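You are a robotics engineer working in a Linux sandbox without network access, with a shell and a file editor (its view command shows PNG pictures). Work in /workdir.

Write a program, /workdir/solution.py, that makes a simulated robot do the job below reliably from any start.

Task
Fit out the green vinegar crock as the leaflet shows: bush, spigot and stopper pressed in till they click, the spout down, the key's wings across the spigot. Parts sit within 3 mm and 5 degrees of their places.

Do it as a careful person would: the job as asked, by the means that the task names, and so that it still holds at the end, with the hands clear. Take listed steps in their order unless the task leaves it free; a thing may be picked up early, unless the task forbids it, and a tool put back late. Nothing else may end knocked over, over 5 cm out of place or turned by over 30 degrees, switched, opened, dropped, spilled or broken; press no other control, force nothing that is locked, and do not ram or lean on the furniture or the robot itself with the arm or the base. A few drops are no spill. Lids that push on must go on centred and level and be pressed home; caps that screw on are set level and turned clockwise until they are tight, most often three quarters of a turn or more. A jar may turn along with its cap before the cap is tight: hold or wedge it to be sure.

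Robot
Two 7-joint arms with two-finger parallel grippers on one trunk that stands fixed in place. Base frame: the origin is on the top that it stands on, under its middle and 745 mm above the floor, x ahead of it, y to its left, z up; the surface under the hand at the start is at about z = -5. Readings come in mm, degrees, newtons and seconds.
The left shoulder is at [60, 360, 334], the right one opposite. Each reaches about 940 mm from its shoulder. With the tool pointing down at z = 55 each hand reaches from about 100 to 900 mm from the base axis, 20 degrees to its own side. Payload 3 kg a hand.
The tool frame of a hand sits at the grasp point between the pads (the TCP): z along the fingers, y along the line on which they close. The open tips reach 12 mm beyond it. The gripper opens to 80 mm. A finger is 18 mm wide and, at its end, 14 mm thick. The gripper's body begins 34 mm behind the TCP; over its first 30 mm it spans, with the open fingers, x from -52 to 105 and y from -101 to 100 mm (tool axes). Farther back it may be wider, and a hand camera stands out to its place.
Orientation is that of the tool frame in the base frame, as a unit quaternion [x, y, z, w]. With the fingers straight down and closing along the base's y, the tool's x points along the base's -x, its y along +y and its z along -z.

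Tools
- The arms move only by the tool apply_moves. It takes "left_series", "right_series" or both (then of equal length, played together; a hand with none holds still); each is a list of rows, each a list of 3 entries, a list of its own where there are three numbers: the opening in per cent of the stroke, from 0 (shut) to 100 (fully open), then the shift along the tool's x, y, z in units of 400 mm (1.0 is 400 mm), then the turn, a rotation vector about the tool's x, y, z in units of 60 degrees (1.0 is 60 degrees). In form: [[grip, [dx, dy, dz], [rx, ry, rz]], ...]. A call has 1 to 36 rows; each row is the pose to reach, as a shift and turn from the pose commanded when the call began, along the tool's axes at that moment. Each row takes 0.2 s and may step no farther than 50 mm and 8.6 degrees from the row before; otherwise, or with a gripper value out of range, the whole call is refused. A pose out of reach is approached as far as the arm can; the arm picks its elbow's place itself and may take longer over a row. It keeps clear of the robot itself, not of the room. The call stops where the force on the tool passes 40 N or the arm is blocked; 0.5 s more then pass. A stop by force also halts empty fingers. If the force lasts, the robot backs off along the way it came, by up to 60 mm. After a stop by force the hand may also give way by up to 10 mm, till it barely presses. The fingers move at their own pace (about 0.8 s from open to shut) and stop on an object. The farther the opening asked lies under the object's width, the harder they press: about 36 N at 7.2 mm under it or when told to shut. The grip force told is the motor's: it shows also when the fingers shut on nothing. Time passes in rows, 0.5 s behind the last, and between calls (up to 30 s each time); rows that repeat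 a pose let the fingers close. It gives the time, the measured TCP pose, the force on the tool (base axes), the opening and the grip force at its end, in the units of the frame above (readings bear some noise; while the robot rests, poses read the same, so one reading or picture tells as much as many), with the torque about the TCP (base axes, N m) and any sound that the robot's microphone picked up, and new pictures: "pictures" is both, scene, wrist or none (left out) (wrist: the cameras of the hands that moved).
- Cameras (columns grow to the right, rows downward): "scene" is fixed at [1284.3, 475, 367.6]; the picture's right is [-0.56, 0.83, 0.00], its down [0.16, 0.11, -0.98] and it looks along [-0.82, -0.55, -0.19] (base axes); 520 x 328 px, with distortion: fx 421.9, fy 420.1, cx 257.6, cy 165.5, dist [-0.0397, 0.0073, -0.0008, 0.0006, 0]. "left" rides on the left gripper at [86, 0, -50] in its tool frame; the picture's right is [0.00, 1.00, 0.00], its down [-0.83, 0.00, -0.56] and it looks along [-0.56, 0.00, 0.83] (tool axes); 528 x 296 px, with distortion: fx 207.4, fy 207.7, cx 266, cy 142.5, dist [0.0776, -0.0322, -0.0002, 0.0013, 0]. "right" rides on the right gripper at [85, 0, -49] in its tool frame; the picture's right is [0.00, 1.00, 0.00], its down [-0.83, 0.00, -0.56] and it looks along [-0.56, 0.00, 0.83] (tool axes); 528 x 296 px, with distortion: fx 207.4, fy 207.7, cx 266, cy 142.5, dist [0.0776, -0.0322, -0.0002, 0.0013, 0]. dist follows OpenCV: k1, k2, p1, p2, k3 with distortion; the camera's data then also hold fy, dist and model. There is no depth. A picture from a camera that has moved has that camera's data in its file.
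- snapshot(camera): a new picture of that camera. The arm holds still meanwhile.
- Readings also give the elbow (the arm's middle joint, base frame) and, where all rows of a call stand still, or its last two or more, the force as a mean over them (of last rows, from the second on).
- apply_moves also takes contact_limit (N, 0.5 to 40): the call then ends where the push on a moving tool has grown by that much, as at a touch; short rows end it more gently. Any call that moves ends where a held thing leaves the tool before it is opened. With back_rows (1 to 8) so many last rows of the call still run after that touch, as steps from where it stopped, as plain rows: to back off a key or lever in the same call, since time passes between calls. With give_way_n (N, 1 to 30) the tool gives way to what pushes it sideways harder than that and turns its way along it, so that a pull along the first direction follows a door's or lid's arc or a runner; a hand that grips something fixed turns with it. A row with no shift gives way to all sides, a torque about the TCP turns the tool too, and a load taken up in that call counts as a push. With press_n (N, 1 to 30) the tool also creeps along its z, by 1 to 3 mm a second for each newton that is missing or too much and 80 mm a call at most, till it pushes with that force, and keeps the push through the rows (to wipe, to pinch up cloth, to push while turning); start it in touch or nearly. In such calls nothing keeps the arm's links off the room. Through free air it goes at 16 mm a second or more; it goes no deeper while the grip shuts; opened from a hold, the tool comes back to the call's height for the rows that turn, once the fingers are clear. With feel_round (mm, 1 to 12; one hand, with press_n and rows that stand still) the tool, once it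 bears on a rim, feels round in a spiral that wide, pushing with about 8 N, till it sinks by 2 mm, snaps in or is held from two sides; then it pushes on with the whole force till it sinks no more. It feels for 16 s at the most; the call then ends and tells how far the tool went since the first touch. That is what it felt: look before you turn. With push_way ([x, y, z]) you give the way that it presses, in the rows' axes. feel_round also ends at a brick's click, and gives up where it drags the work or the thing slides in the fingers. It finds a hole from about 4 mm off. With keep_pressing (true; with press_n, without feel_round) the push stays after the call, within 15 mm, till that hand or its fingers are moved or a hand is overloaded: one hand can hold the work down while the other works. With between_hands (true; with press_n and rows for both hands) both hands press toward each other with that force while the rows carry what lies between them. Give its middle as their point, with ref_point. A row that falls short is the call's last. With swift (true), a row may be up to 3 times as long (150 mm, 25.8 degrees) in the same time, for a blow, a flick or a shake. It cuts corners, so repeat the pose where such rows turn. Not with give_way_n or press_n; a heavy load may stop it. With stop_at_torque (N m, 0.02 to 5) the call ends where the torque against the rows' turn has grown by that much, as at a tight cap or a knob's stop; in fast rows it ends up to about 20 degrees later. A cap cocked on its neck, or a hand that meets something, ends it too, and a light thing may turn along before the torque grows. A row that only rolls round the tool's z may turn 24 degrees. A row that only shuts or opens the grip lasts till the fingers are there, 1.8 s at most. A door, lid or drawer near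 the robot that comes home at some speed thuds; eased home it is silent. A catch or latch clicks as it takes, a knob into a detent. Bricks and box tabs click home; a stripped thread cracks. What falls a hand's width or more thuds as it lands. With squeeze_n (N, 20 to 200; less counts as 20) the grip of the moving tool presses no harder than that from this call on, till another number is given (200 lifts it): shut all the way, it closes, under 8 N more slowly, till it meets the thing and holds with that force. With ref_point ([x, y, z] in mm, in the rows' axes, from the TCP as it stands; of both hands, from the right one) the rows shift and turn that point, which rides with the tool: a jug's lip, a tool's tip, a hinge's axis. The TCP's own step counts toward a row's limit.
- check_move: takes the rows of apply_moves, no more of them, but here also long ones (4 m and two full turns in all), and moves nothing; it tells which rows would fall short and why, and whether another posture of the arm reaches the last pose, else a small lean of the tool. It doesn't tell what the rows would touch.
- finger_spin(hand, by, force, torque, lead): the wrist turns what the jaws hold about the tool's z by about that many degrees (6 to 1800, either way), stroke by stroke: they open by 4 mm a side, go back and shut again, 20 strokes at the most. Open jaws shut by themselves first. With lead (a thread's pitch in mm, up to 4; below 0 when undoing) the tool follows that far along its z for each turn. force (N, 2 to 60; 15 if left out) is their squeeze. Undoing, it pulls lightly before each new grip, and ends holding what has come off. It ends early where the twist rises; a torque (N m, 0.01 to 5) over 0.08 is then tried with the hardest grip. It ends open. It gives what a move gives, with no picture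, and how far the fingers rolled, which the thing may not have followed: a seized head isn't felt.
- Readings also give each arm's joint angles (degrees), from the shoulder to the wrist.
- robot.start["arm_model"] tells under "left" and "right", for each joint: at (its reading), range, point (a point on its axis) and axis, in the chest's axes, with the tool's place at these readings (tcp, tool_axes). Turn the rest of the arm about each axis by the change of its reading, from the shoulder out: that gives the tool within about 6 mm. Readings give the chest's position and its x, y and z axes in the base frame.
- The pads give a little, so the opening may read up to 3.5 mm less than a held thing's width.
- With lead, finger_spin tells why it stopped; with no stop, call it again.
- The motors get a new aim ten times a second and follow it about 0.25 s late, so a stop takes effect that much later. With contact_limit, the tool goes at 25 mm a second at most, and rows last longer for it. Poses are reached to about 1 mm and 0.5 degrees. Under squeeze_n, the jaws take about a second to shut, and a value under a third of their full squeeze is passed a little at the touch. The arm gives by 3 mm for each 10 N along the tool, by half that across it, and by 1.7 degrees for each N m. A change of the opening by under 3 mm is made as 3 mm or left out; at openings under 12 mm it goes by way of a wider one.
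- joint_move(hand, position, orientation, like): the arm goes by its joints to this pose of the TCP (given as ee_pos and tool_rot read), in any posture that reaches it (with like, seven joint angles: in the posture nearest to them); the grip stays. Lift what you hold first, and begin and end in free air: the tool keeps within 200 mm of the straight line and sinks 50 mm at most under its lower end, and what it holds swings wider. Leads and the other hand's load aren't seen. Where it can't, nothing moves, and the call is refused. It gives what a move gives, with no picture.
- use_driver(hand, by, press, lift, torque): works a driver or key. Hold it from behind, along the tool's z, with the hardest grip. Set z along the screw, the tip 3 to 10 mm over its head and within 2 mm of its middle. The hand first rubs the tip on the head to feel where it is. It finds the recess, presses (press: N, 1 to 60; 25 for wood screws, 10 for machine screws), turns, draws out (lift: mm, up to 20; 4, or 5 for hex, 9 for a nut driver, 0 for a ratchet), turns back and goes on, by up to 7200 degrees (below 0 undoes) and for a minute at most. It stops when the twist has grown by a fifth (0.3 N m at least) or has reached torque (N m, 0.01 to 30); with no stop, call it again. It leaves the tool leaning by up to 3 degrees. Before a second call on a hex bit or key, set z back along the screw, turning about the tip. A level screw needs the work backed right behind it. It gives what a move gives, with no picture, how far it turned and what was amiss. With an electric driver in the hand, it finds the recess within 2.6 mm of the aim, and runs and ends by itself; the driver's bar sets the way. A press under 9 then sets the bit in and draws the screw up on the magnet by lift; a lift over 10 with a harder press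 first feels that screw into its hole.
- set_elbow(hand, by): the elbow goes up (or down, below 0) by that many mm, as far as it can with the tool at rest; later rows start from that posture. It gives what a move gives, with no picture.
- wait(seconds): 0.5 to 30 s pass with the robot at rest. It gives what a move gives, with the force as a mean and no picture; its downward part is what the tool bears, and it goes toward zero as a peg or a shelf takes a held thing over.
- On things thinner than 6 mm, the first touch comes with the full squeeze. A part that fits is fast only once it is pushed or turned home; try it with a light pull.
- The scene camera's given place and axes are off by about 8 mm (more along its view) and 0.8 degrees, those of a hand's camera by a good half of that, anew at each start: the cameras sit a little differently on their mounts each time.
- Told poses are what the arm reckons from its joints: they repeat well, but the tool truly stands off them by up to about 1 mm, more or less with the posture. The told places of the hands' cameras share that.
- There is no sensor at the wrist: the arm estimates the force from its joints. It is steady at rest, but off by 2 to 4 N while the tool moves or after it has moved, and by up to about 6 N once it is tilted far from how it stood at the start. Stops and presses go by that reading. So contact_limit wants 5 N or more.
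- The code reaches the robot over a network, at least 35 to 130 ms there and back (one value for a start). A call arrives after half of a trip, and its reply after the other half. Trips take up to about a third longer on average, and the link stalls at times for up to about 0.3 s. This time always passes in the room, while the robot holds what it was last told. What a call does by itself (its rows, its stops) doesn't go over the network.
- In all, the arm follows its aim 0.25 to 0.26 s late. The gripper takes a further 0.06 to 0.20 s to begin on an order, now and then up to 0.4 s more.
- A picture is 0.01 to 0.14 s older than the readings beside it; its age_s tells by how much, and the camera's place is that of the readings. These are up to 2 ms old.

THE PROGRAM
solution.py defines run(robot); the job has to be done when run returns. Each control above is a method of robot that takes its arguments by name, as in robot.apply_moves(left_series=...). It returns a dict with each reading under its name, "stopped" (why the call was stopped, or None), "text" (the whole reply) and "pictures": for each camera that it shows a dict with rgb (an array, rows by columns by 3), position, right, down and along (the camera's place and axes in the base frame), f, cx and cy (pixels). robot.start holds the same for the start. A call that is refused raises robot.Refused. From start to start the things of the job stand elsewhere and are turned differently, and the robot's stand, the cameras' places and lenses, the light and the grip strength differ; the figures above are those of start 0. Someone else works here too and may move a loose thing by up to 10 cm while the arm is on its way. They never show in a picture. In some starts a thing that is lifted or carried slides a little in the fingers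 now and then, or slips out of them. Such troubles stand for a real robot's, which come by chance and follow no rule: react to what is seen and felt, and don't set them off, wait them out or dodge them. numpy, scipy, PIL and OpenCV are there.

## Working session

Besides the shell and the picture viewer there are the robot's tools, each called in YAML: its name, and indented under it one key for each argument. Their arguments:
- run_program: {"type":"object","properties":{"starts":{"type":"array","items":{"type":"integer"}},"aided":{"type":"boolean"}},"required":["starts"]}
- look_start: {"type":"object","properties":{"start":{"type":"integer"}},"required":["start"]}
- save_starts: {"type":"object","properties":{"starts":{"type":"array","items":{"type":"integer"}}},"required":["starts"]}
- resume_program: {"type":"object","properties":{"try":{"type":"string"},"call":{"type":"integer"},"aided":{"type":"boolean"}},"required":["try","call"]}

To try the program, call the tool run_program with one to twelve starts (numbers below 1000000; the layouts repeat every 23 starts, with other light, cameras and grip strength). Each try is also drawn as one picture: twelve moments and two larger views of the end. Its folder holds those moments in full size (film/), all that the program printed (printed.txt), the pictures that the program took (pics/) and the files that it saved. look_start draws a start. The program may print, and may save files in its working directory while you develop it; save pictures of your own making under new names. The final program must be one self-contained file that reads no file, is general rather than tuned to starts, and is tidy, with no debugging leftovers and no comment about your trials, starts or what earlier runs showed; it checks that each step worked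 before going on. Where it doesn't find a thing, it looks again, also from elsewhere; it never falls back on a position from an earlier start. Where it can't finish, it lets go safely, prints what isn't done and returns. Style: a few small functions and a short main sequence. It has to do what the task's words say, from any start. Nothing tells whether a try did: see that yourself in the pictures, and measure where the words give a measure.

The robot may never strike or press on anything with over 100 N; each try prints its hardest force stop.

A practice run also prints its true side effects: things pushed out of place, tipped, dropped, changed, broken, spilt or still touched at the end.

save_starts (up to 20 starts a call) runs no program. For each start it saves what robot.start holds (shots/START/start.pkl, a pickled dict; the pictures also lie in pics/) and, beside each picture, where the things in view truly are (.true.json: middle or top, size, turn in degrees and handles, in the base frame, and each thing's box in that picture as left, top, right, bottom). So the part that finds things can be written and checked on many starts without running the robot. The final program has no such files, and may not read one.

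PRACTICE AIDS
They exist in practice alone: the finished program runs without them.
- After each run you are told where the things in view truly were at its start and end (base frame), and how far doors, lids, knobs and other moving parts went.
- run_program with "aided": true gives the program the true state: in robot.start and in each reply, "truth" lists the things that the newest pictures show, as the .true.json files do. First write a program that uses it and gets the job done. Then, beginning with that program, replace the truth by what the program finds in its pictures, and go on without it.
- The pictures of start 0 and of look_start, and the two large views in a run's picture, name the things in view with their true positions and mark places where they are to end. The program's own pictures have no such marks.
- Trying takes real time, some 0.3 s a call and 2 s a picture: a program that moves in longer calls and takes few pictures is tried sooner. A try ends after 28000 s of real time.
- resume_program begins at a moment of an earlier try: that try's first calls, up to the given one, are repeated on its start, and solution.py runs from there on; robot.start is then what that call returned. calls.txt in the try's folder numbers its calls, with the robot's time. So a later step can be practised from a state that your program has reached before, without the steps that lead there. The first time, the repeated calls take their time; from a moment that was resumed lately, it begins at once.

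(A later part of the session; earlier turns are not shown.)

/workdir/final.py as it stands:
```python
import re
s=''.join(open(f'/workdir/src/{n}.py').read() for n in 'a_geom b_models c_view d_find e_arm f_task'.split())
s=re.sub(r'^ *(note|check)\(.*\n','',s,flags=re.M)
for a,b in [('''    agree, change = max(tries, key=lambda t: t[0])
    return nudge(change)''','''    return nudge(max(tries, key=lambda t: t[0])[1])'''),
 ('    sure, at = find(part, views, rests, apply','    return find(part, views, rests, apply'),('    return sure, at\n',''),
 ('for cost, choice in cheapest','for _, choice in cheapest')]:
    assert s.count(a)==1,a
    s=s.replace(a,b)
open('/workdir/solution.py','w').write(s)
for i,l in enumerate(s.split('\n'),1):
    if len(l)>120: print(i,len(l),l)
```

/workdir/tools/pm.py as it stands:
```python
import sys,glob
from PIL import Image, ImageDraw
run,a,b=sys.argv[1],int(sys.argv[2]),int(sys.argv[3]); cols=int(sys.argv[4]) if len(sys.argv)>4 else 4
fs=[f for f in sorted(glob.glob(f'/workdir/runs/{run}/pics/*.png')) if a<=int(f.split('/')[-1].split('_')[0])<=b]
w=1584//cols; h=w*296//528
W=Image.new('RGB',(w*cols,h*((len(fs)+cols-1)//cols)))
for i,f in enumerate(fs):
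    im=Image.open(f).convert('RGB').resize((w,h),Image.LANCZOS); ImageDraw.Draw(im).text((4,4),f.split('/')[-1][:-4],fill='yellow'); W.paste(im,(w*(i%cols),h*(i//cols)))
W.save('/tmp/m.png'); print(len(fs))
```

View /tmp/m.png

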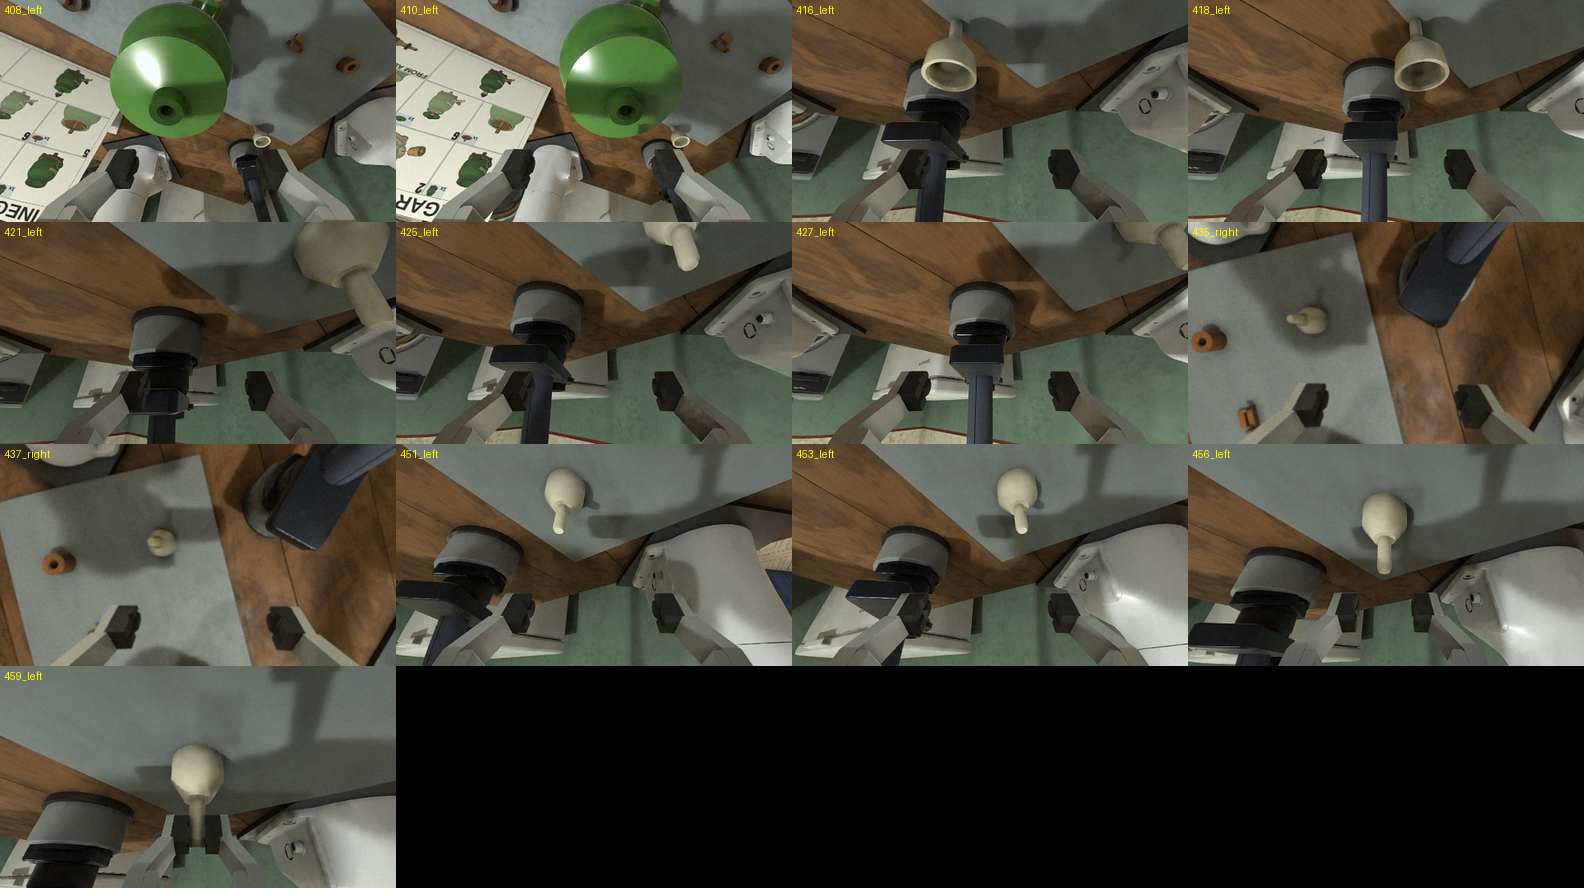

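```bash
cd /workdir && python3 final.py && python3 -c "import solution" && rm -rf src_v4 && cp -r src src_v4 && cp solution.py final_v4.py && grep -cE "note\(|check\(|open\(|truth|_spy" solution.py; diff final_v3.py solution.py
```

```text
0
964c964,965
<     Where the hands have no room for that, the part is only set in loosely, to be pressed home with a better grasp.
---
>     Where the hands have no room for that, the part is only set in loosely, to be pressed home with a better grasp
>     or, failing that, with the arms closer together.
977,978c978,980
<         for more, (_, i) in itertools.islice(easiest([arm.other], [CROCK.at @ rim for rim in rims], room, 40, busy), 1):
<             best = min(best, (cost + more, turn, rims[i]), key=lambda b: b[0])
---
>         plans = ((cost + more + 20 * closer, turn, rims[i]) for closer in ((0, 15) if part.started else (0,))
>                  for more, (_, i) in easiest([arm.other], CROCK.at @ rims, room, 40, busy - (0, 0, 0, closer)))
>         best = min(best, next(plans, best), key=lambda b: b[0])
1109a1112
>     force = norm(arm.felt) if arm.load else np.inf
1111d1113
<     force = norm(arm.felt)
1161c1163,1167
<     take(arm, goal, grasp.width, 4 if grasp.proper else 40)
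---
>     try:
>         take(arm, goal, grasp.width, 4 if grasp.proper else 40)
>     finally:
>         if arm.read("gripper_width") < 5:       # the fingers shut on nothing
>             part.at = part.sticks = None
```

run_program:
  starts: [127,128,129,130,131,132,133,134,135,136,137,148]

```text
start 127: the program ran to its end; ended at 788 s after 428 calls; force stops 0; side effects: none; picture: runs/078_start127/film.png
truly, at the start (base frame, mm): spigot key middle [703.0, 177.0, 28.0], turned -99.0 degrees; round wooden grate middle [387.0, -326.0, 32.0], turned 119.0 degrees; stoneware lid middle [543.0, 241.0, 26.0], turned -104.0 degrees; filling cup middle [373.0, -453.0, 38.0], turned -17.0 degrees; cork bush middle [505.0, -266.0, 28.0], turned 78.0 degrees; boxwood spigot middle [599.0, 133.0, 35.0], turned 78.0 degrees; stoneware crock middle [431.0, -47.0, 111.0], turned 78.0 degrees; crock parts board middle [491.0, -59.0, 17.0], turned 78.0 degrees
truly, at the end (base frame, mm): spigot key middle [562.0, -76.0, 100.0], turned -102.0 degrees; stoneware lid middle [422.0, -46.0, 227.0], turned -86.0 degrees; filling cup middle [422.0, -46.0, 249.0], turned -30.0 degrees; cork bush middle [518.0, -67.0, 86.0], turned 77.0 degrees; boxwood spigot middle [554.0, -75.0, 83.0], turned 77.0 degrees; knobbed stopper middle [422.0, -46.0, 286.0], turned 8.0 degrees

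start 128: the program ran to its end; ended at 1087 s after 545 calls; force stops 0; side effects: none; picture: runs/078_start128/film.png
truly, at the start (base frame, mm): spigot key middle [710.0, 346.0, 32.0], turned 51.0 degrees; round wooden grate middle [521.0, -418.0, 36.0], turned -52.0 degrees; stoneware lid middle [503.0, 440.0, 30.0], turned 54.0 degrees; cork bush middle [539.0, -189.0, 32.0], turned 82.0 degrees; boxwood spigot middle [603.0, 216.0, 39.0], turned 82.0 degrees; knobbed stopper middle [388.0, 185.0, 28.0], turned -7.0 degrees; stoneware crock middle [450.0, 25.0, 115.0], turned 82.0 degrees; crock parts board middle [510.0, 17.0, 20.0], turned 82.0 degrees; leaflet middle [252.0, 373.0, 131.0], turned 87.0 degrees
truly, at the end (base frame, mm): spigot key middle [580.0, 1.0, 104.0], turned -99.0 degrees; stoneware lid middle [441.0, 28.0, 231.0], turned -105.0 degrees; filling cup middle [442.0, 28.0, 253.0], turned -44.0 degrees; cork bush middle [536.0, 9.0, 90.0], turned 80.0 degrees; boxwood spigot middle [573.0, 3.0, 87.0], turned 80.0 degrees; knobbed stopper middle [442.0, 28.0, 289.0], turned 136.0 degrees; leaflet middle [252.0, 373.0, 131.0], turned 87.0 degrees
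cup: the cup cannot be taken for its seat as it lies

start 129: the program ran to its end; ended at 882 s after 453 calls; force stops 0; side effects: none; picture: runs/078_start129/film.png
truly, at the start (base frame, mm): spigot key middle [617.0, 66.0, 33.0], turned 9.0 degrees; round wooden grate middle [375.0, -595.0, 37.0], turned -46.0 degrees; stoneware lid middle [457.0, 185.0, 31.0], turned -23.0 degrees; filling cup middle [555.0, -628.0, 43.0], turned 18.0 degrees; cork bush middle [557.0, -399.0, 33.0], turned 89.0 degrees; boxwood spigot middle [577.0, 10.0, 40.0], turned 89.0 degrees; knobbed stopper middle [437.0, 32.0, 30.0], turned 152.0 degrees; stoneware crock middle [445.0, -197.0, 116.0], turned 89.0 degrees; crock parts board middle [505.0, -198.0, 22.0], turned 89.0 degrees
truly, at the end (base frame, mm): spigot key middle [579.0, -198.0, 105.0], turned 90.0 degrees; round wooden grate middle [437.0, -197.0, 195.0], turned 13.0 degrees; stoneware lid middle [435.0, -196.0, 232.0], turned -144.0 degrees; filling cup middle [435.0, -196.0, 254.0], turned 107.0 degrees; cork bush middle [533.0, -197.0, 91.0], turned 89.0 degrees; boxwood spigot middle [571.0, -198.0, 88.0], turned 89.0 degrees; knobbed stopper middle [435.0, -196.0, 291.0], turned 31.0 degrees
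truly, parts that move: brown carton front bottom flap turns from 90 (shut) to 0 (open) degrees: 0 at the start, 0 to 0 on the way, 0 at the end

start 130: the program ran to its end; ended at 957 s after 501 calls; force stops 0; side effects: none; picture: runs/078_start130/film.png
truly, at the start (base frame, mm): spigot key middle [736.0, 192.0, 31.0], turned 24.0 degrees; round wooden grate middle [320.0, -291.0, 35.0], turned -14.0 degrees; stoneware lid middle [516.0, 349.0, 29.0], turned -140.0 degrees; filling cup middle [443.0, -422.0, 41.0], turned -10.0 degrees; cork bush middle [510.0, -253.0, 31.0], turned 76.0 degrees; boxwood spigot middle [621.0, 142.0, 37.0], turned 75.0 degrees; knobbed stopper middle [430.0, 189.0, 27.0], turned -167.0 degrees; stoneware crock middle [446.0, -30.0, 114.0], turned 75.0 degrees; leaflet middle [250.0, 264.0, 129.0], turned 73.0 degrees; crock parts board middle [505.0, -45.0, 19.0], turned 75.0 degrees
truly, at the end (base frame, mm): spigot key middle [575.0, -62.0, 103.0], turned -104.0 degrees; stoneware lid middle [436.0, -28.0, 230.0], turned -64.0 degrees; filling cup middle [435.0, -28.0, 252.0], turned -39.0 degrees; cork bush middle [531.0, -51.0, 89.0], turned 76.0 degrees; boxwood spigot middle [567.0, -60.0, 85.0], turned 76.0 degrees; knobbed stopper middle [435.0, -28.0, 288.0], turned -91.0 degrees
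spigot: the spigot slipped out of the fingers

start 131: the program ran to its end; ended at 807 s after 423 calls; force stops 0; side effects: none; picture: runs/078_start131/film.png
truly, at the start (base frame, mm): spigot key middle [619.0, 411.0, 26.0], turned 129.0 degrees; round wooden grate middle [58.0, -114.0, 30.0], turned -129.0 degrees; stoneware lid middle [700.0, 323.0, 24.0], turned -109.0 degrees; filling cup middle [241.0, -210.0, 36.0], turned -118.0 degrees; cork bush middle [318.0, -136.0, 27.0], turned 52.0 degrees; boxwood spigot middle [578.0, 181.0, 33.0], turned 52.0 degrees; knobbed stopper middle [424.0, 280.0, 23.0], turned 12.0 degrees; leaflet middle [364.0, 516.0, 125.0], turned 52.0 degrees; stoneware crock middle [349.0, 93.0, 109.0], turned 52.0 degrees; crock parts board middle [396.0, 56.0, 15.0], turned 52.0 degrees
truly, at the end (base frame, mm): spigot key middle [452.0, 11.0, 98.0], turned 52.0 degrees; stoneware lid middle [339.0, 100.0, 225.0], turned -27.0 degrees; filling cup middle [339.0, 100.0, 247.0], turned 113.0 degrees; cork bush middle [416.0, 39.0, 84.0], turned 51.0 degrees; boxwood spigot middle [445.0, 16.0, 81.0], turned 51.0 degrees; knobbed stopper middle [339.0, 100.0, 284.0], turned 34.0 degrees; leaflet middle [364.0, 516.0, 125.0], turned 52.0 degrees
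truly, parts that move: brown carton left bottom flap turns from 90 (shut) to 0 (open) degrees: 0 at the start, 0 to 0 on the way, 0 at the end; brown carton front bottom flap turns from 90 (shut) to 0 (open) degrees: 0 at the start, 0 to 0 on the way, 0 at the end; brown carton back bottom flap turns from 90 (shut) to 0 (open) degrees: 0 at the start, 0 to 0 on the way, 0 at the end; brown carton right bottom flap turns from 90 (shut) to 0 (open) degrees: -0 at the start, -0 to -0 on the way, -0 at the end

start 132: the program ran to its end; ended at 1159 s after 582 calls; force stops 0; side effects: none; picture: runs/078_start132/film.png
truly, at the start (base frame, mm): spigot key middle [609.0, 131.0, 29.0], turned -134.0 degrees; round wooden grate middle [427.0, -481.0, 33.0], turned 126.0 degrees; stoneware lid middle [437.0, 204.0, 27.0], turned -128.0 degrees; filling cup middle [381.0, -619.0, 39.0], turned -56.0 degrees; cork bush middle [541.0, -417.0, 29.0], turned 87.0 degrees; boxwood spigot middle [576.0, -8.0, 36.0], turned 86.0 degrees; knobbed stopper middle [402.0, 2.0, 26.0], turned -20.0 degrees; stoneware crock middle [436.0, -210.0, 112.0], turned 86.0 degrees; crock parts board middle [497.0, -214.0, 18.0], turned 86.0 degrees; leaflet middle [214.0, 77.0, 128.0], turned 88.0 degrees
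truly, at the end (base frame, mm): spigot key middle [569.0, -215.0, 101.0], turned -92.0 degrees; stoneware lid middle [426.0, -211.0, 228.0], turned 137.0 degrees; filling cup middle [426.0, -211.0, 250.0], turned 46.0 degrees; cork bush middle [523.0, -214.0, 87.0], turned 88.0 degrees; boxwood spigot middle [561.0, -215.0, 84.0], turned 88.0 degrees; knobbed stopper middle [426.0, -211.0, 287.0], turned 158.0 degrees
truly, parts that move: brown carton left bottom flap turns from 90 (shut) to 0 (open) degrees: 0 at the start, 0 to 0 on the way, 0 at the end; brown carton front bottom flap turns from 90 (shut) to 0 (open) degrees: 0 at the start, 0 to 0 on the way, 0 at the end; brown carton back bottom flap turns from 90 (shut) to 0 (open) degrees: 0 at the start, 0 to 0 on the way, 0 at the end; brown carton right bottom flap turns from 90 (shut) to 0 (open) degrees: -0 at the start, -0 to -0 on the way, -0 at the end
key: the key slipped out of the fingers
key: the key slipped out of the fingers
cup: the cup slipped out of the fingers
cup: the cup slipped out of the fingers

start 133: the program ran to its end; ended at 716 s after 382 calls; force stops 0; side effects: none; picture: runs/078_start133/film.png
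truly, at the start (base frame, mm): spigot key middle [437.0, 74.0, 32.0], turned 145.0 degrees; round wooden grate middle [272.0, -544.0, 36.0], turned 129.0 degrees; stoneware lid middle [451.0, 204.0, 30.0], turned -44.0 degrees; filling cup middle [412.0, -404.0, 42.0], turned 3.0 degrees; cork bush middle [478.0, -375.0, 32.0], turned 78.0 degrees; boxwood spigot middle [575.0, 24.0, 39.0], turned 78.0 degrees; knobbed stopper middle [420.0, -32.0, 28.0], turned -6.0 degrees; stoneware crock middle [406.0, -154.0, 115.0], turned 78.0 degrees; crock parts board middle [465.0, -167.0, 20.0], turned 78.0 degrees; leaflet middle [244.0, 204.0, 131.0], turned 80.0 degrees
truly, at the end (base frame, mm): spigot key middle [536.0, -180.0, 104.0], turned 79.0 degrees; round wooden grate middle [396.0, -152.0, 194.0], turned 177.0 degrees; stoneware lid middle [395.0, -153.0, 231.0], turned 124.0 degrees; filling cup middle [395.0, -152.0, 253.0], turned -6.0 degrees; cork bush middle [492.0, -171.0, 90.0], turned 79.0 degrees; boxwood spigot middle [528.0, -179.0, 87.0], turned 79.0 degrees; knobbed stopper middle [395.0, -152.0, 289.0], turned -78.0 degrees

start 134: the program ran to its end; ended at 773 s after 405 calls; force stops 0; side effects: none; picture: runs/078_start134/film.png
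truly, at the start (base frame, mm): spigot key middle [671.0, 126.0, 25.0], turned -138.0 degrees; round wooden grate middle [106.0, -225.0, 29.0], turned -48.0 degrees; stoneware lid middle [681.0, 248.0, 23.0], turned 40.0 degrees; filling cup middle [199.0, -264.0, 35.0], turned 178.0 degrees; cork bush middle [338.0, -185.0, 25.0], turned 41.0 degrees; boxwood spigot middle [653.0, 79.0, 32.0], turned 41.0 degrees; knobbed stopper middle [482.0, 149.0, 22.0], turned -101.0 degrees; stoneware crock middle [411.0, 35.0, 108.0], turned 41.0 degrees; crock parts board middle [451.0, -10.0, 14.0], turned 41.0 degrees; leaflet middle [384.0, 425.0, 124.0], turned 34.0 degrees
truly, at the end (base frame, mm): spigot key middle [499.0, -64.0, 97.0], turned -139.0 degrees; stoneware lid middle [406.0, 43.0, 224.0], turned 51.0 degrees; filling cup middle [406.0, 42.0, 246.0], turned 116.0 degrees; cork bush middle [469.0, -30.0, 83.0], turned 41.0 degrees; boxwood spigot middle [494.0, -59.0, 80.0], turned 41.0 degrees; knobbed stopper middle [406.0, 42.0, 283.0], turned -179.0 degrees; leaflet middle [384.0, 425.0, 124.0], turned 34.0 degrees
truly, parts that move: brown carton front bottom flap turns from 90 (shut) to 0 (open) degrees: 0 at the start, 0 to 0 on the way, 0 at the end
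grate: the grate has turned in the fingers

start 135: the program ran to its end; ended at 874 s after 456 calls; force stops 0; side effects: none; picture: runs/078_start135/film.png
truly, at the start (base frame, mm): spigot key middle [572.0, 322.0, 30.0], turned -109.0 degrees; round wooden grate middle [230.0, -77.0, 34.0], turned -172.0 degrees; stoneware lid middle [729.0, 350.0, 28.0], turned -104.0 degrees; filling cup middle [238.0, -313.0, 40.0], turned 149.0 degrees; cork bush middle [332.0, -153.0, 30.0], turned 41.0 degrees; boxwood spigot middle [649.0, 107.0, 37.0], turned 41.0 degrees; knobbed stopper middle [519.0, 264.0, 26.0], turned -34.0 degrees; stoneware crock middle [407.0, 66.0, 113.0], turned 41.0 degrees; leaflet middle [411.0, 436.0, 128.0], turned 56.0 degrees; crock parts board middle [446.0, 20.0, 18.0], turned 41.0 degrees
truly, at the end (base frame, mm): spigot key middle [495.0, -34.0, 102.0], turned -137.0 degrees; stoneware lid middle [401.0, 73.0, 229.0], turned -93.0 degrees; filling cup middle [401.0, 73.0, 251.0], turned 131.0 degrees; cork bush middle [465.0, 0.0, 88.0], turned 41.0 degrees; boxwood spigot middle [489.0, -28.0, 84.0], turned 41.0 degrees; knobbed stopper middle [401.0, 73.0, 287.0], turned -52.0 degrees; leaflet middle [411.0, 436.0, 128.0], turned 56.0 degrees
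truly, parts that move: brown carton left bottom flap turns from 90 (shut) to 0 (open) degrees: 0 at the start, 0 to 0 on the way, 0 at the end; brown carton front bottom flap turns from 90 (shut) to 0 (open) degrees: 0 at the start, 0 to 0 on the way, 0 at the end; brown carton back bottom flap turns from 90 (shut) to 0 (open) degrees: 0 at the start, 0 to 0 on the way, 0 at the end; brown carton right bottom flap turns from 90 (shut) to 0 (open) degrees: -0 at the start, -0 to -0 on the way, -0 at the end

start 136: the program ran to its end; ended at 813 s after 405 calls; force stops 0; side effects: none; picture: runs/078_start136/film.png
truly, at the start (base frame, mm): spigot key middle [773.0, 118.0, 24.0], turned -159.0 degrees; round wooden grate middle [155.0, -90.0, 28.0], turned -107.0 degrees; stoneware lid middle [763.0, 270.0, 22.0], turned -100.0 degrees; filling cup middle [247.0, -328.0, 34.0], turned -28.0 degrees; cork bush middle [337.0, -177.0, 24.0], turned 44.0 degrees; boxwood spigot middle [638.0, 101.0, 31.0], turned 44.0 degrees; knobbed stopper middle [496.0, 126.0, 21.0], turned -33.0 degrees; stoneware crock middle [399.0, 47.0, 107.0], turned 44.0 degrees; leaflet middle [397.0, 474.0, 123.0], turned 30.0 degrees; crock parts board middle [441.0, 3.0, 13.0], turned 44.0 degrees
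truly, at the end (base frame, mm): spigot key middle [492.0, -47.0, 96.0], turned 44.0 degrees; stoneware lid middle [391.0, 54.0, 223.0], turned 124.0 degrees; filling cup middle [391.0, 55.0, 245.0], turned -73.0 degrees; cork bush middle [460.0, -15.0, 82.0], turned 45.0 degrees; boxwood spigot middle [487.0, -41.0, 79.0], turned 44.0 degrees; knobbed stopper middle [391.0, 55.0, 282.0], turned -18.0 degrees; leaflet middle [397.0, 474.0, 123.0], turned 30.0 degrees
truly, parts that move: brown carton left bottom flap turns from 90 (shut) to 0 (open) degrees: 0 at the start, 0 to 0 on the way, 0 at the end; brown carton front bottom flap turns from 90 (shut) to 0 (open) degrees: 0 at the start, 0 to 0 on the way, 0 at the end; brown carton back bottom flap turns from 90 (shut) to 0 (open) degrees: 0 at the start, 0 to 0 on the way, 0 at the end; brown carton right bottom flap turns from 90 (shut) to 0 (open) degrees: -0 at the start, -0 to -0 on the way, -0 at the end
grate: the grate slipped out of the fingers

start 137: the program ran to its end; ended at 883 s after 468 calls; force stops 0; side effects: none; picture: runs/078_start137/film.png
truly, at the start (base frame, mm): spigot key middle [703.0, 285.0, 25.0], turned -109.0 degrees; round wooden grate middle [467.0, -468.0, 29.0], turned 45.0 degrees; stoneware lid middle [536.0, 316.0, 23.0], turned 164.0 degrees; filling cup middle [431.0, -346.0, 35.0], turned -122.0 degrees; cork bush middle [495.0, -240.0, 25.0], turned 77.0 degrees; boxwood spigot middle [599.0, 156.0, 32.0], turned 77.0 degrees; knobbed stopper middle [458.0, 133.0, 22.0], turned 22.0 degrees; stoneware crock middle [427.0, -19.0, 108.0], turned 77.0 degrees; crock parts board middle [486.0, -33.0, 14.0], turned 77.0 degrees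; leaflet middle [218.0, 296.0, 124.0], turned 74.0 degrees
truly, at the end (base frame, mm): spigot key middle [555.0, -58.0, 97.0], turned -107.0 degrees; stoneware lid middle [420.0, -17.0, 224.0], turned 57.0 degrees; filling cup middle [420.0, -17.0, 246.0], turned -50.0 degrees; cork bush middle [511.0, -45.0, 83.0], turned 73.0 degrees; boxwood spigot middle [547.0, -56.0, 80.0], turned 73.0 degrees; knobbed stopper middle [420.0, -17.0, 283.0], turned 18.0 degrees

start 148: the program ran to its end; ended at 808 s after 441 calls; force stops 0; side effects: none; picture: runs/078_start148/film.png
truly, at the start (base frame, mm): spigot key middle [462.0, 87.0, 26.0], turned 168.0 degrees; round wooden grate middle [434.0, -630.0, 30.0], turned -94.0 degrees; stoneware lid middle [488.0, 215.0, 24.0], turned -116.0 degrees; filling cup middle [583.0, -626.0, 36.0], turned -20.0 degrees; cork bush middle [564.0, -405.0, 26.0], turned 88.0 degrees; boxwood spigot middle [589.0, 4.0, 33.0], turned 88.0 degrees; knobbed stopper middle [386.0, -16.0, 23.0], turned -41.0 degrees; stoneware crock middle [454.0, -201.0, 109.0], turned 88.0 degrees; crock parts board middle [514.0, -203.0, 15.0], turned 88.0 degrees
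truly, at the end (base frame, mm): spigot key middle [587.0, -204.0, 98.0], turned -90.0 degrees; stoneware lid middle [444.0, -202.0, 225.0], turned -27.0 degrees; filling cup middle [445.0, -202.0, 247.0], turned -20.0 degrees; cork bush middle [541.0, -203.0, 84.0], turned 89.0 degrees; boxwood spigot middle [579.0, -204.0, 81.0], turned 89.0 degrees; knobbed stopper middle [445.0, -202.0, 284.0], turned -42.0 degrees
```

View /workdir/runs/078_start132/film.png

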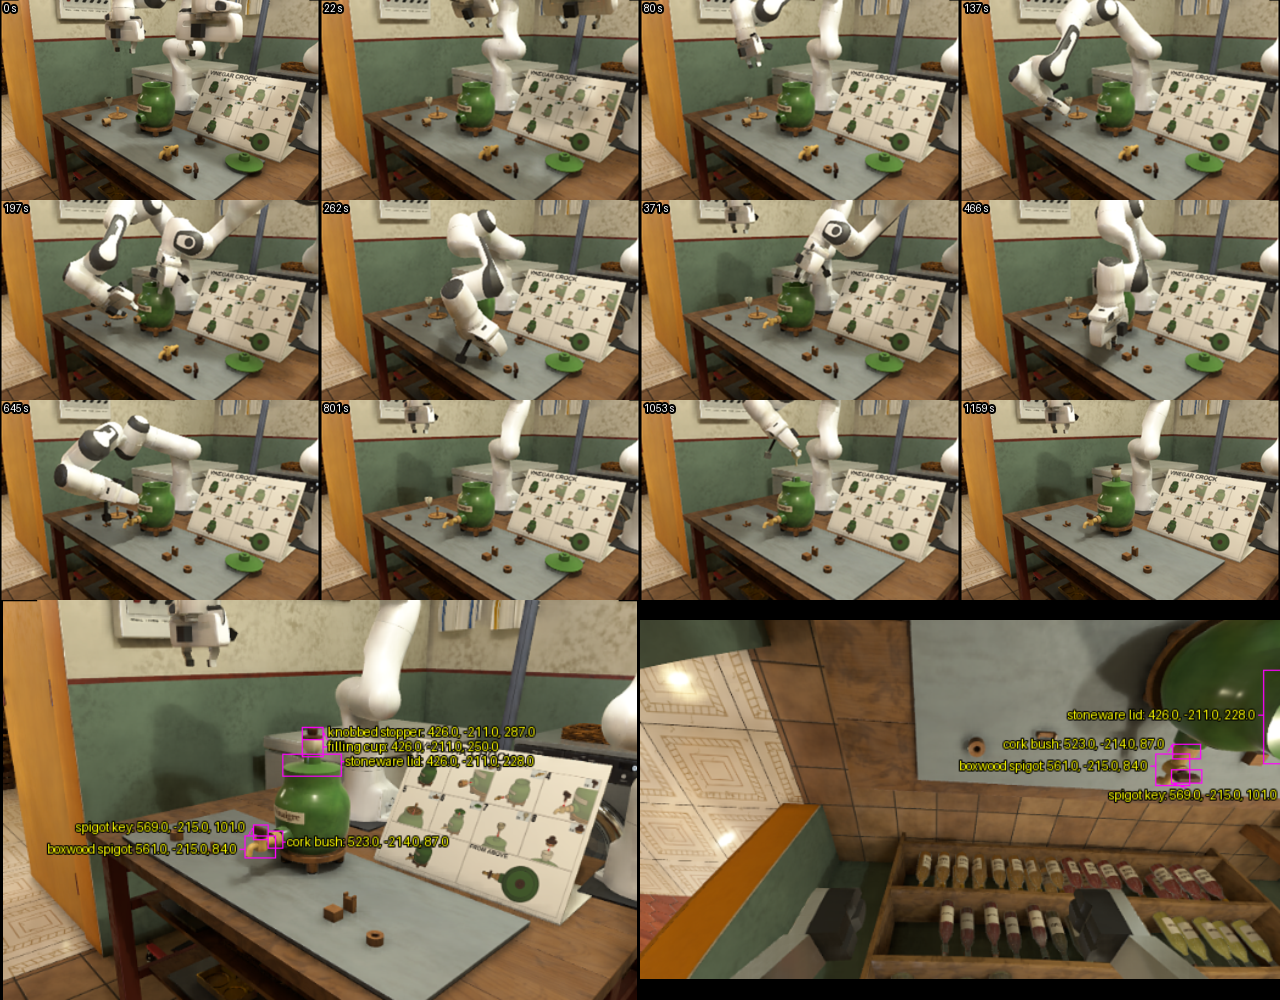

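```bash
cd /workdir && ls runs/078_start127/film && python3 - <<'EOF'
import glob,cv2,numpy as np
ims=[]
for d in sorted(glob.glob('runs/078_start*')):
    im=cv2.imread(d+'/film.png')[600:,:640]; im=cv2.resize(im,(480,300),interpolation=cv2.INTER_AREA)
    cv2.putText(im,d[-3:],(4,22),0,0.8,(0,0,255),2); ims.append(im)
cv2.imwrite('v/ends078.png',np.vstack([np.hstack(ims[i:i+4]) for i in (0,4,8)]))
EOF
```

```text
00_0s.png
01_43s.png
02_70s.png
03_126s.png
04_163s.png
05_205s.png
06_275s.png
07_349s.png
08_434s.png
09_535s.png
10_660s.png
11_788s.png
```

View /workdir/v/ends078.png

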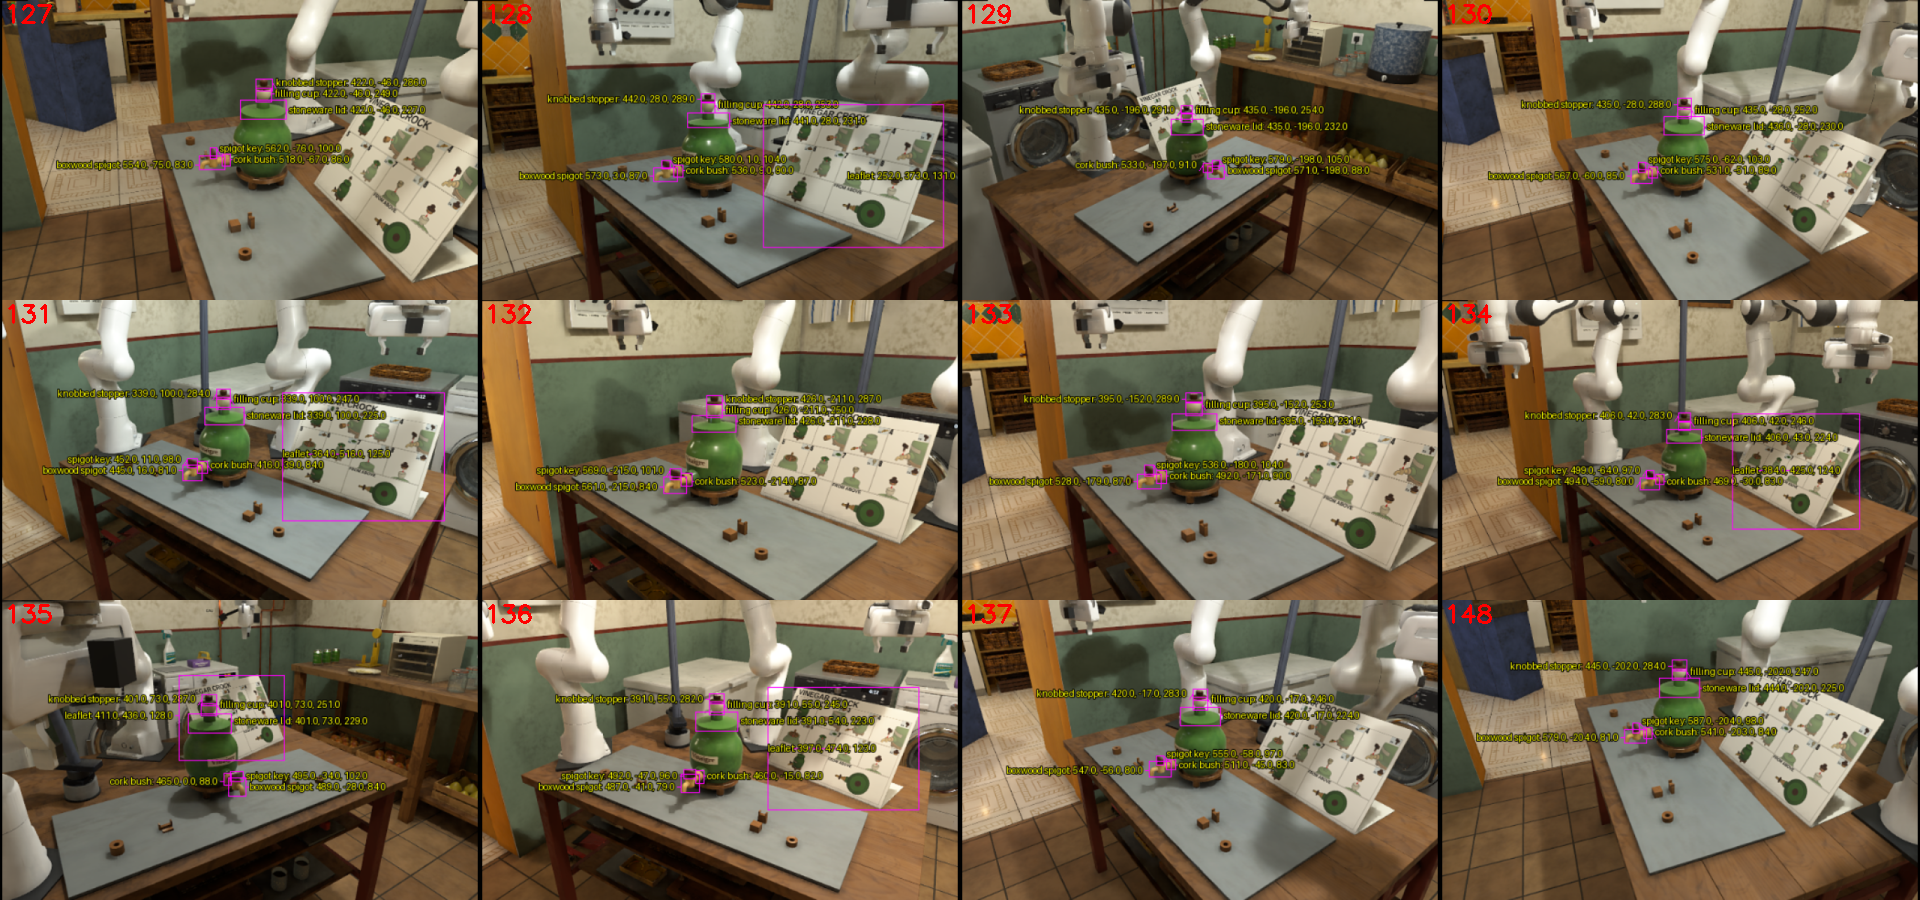

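```bash
cd /workdir && L=$(ls runs/078_start128/pics/*.png | sed 's/.*\///; s/_.*//' | tail -36 | head -20); a=$(echo $L | cut -d' ' -f1); b=$(echo $L | cut -d' ' -f20); python3 tools/pm.py 078_start128 $a $b 5; ./lg 071_start112 | awk '/===== cup/,/===== stopper/' | head -16 | cut -c1-160; grep -h "MOVED cup" runs/0[3-7]*/log.txt | cut -c1-130 | tail -20
```

```text
20
# ===== cup
# cost 165.0
# cost 165.0
# plan cup left 30.0 plan_grasp 41 True
# travel left 1 0 0.8 (80, (0, 0, 0, 0, 0, 0, 0))
# MOVED cup [239.0, -313.0, 41.0] -> [295.0, -271.0, 41.0] yaw 149.0->95.0 tilt 180
# MOVED cup [295.0, -271.0, 41.0] -> [319.0, -254.0, 41.0] yaw 95.0->95.0 tilt 180
# track cup 0.07 0.08
# hover cup none
# travel left 1 0 0.8 (80, (0, 0, 0, 0, 0, 0, 0))
# travel right 1 0 0.8 (80, (0, 0, 0, 0, 0, 0, 0))
# find cup 1.48
# stereo 0.66 1.37
# find cup 1.17
# stereo 0.47 1.19
# search cup err [-2.5 -0.5 -0.8] tilt 180
# MOVED cup [199.0, -264.0, 43.0] -> [139.0, -243.0, 43.0] yaw 178.0->-36.0 tilt 180
# MOVED cup [474.0, -417.0, 43.0] -> [440.0, -364.0, 43.0] yaw -120.0->-175.0 tilt 180
# MOVED cup [412.0, -405.0, 41.0] -> [314.0, -391.0, 24.0] yaw 3.0->27.0 tilt 71
# MOVED cup [239.0, -313.0, 41.0] -> [295.0, -271.0, 41.0] yaw 149.0->95.0 tilt 180
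# MOVED cup [295.0, -271.0, 41.0] -> [319.0, -254.0, 41.0] yaw 95.0->95.0 tilt 180
```

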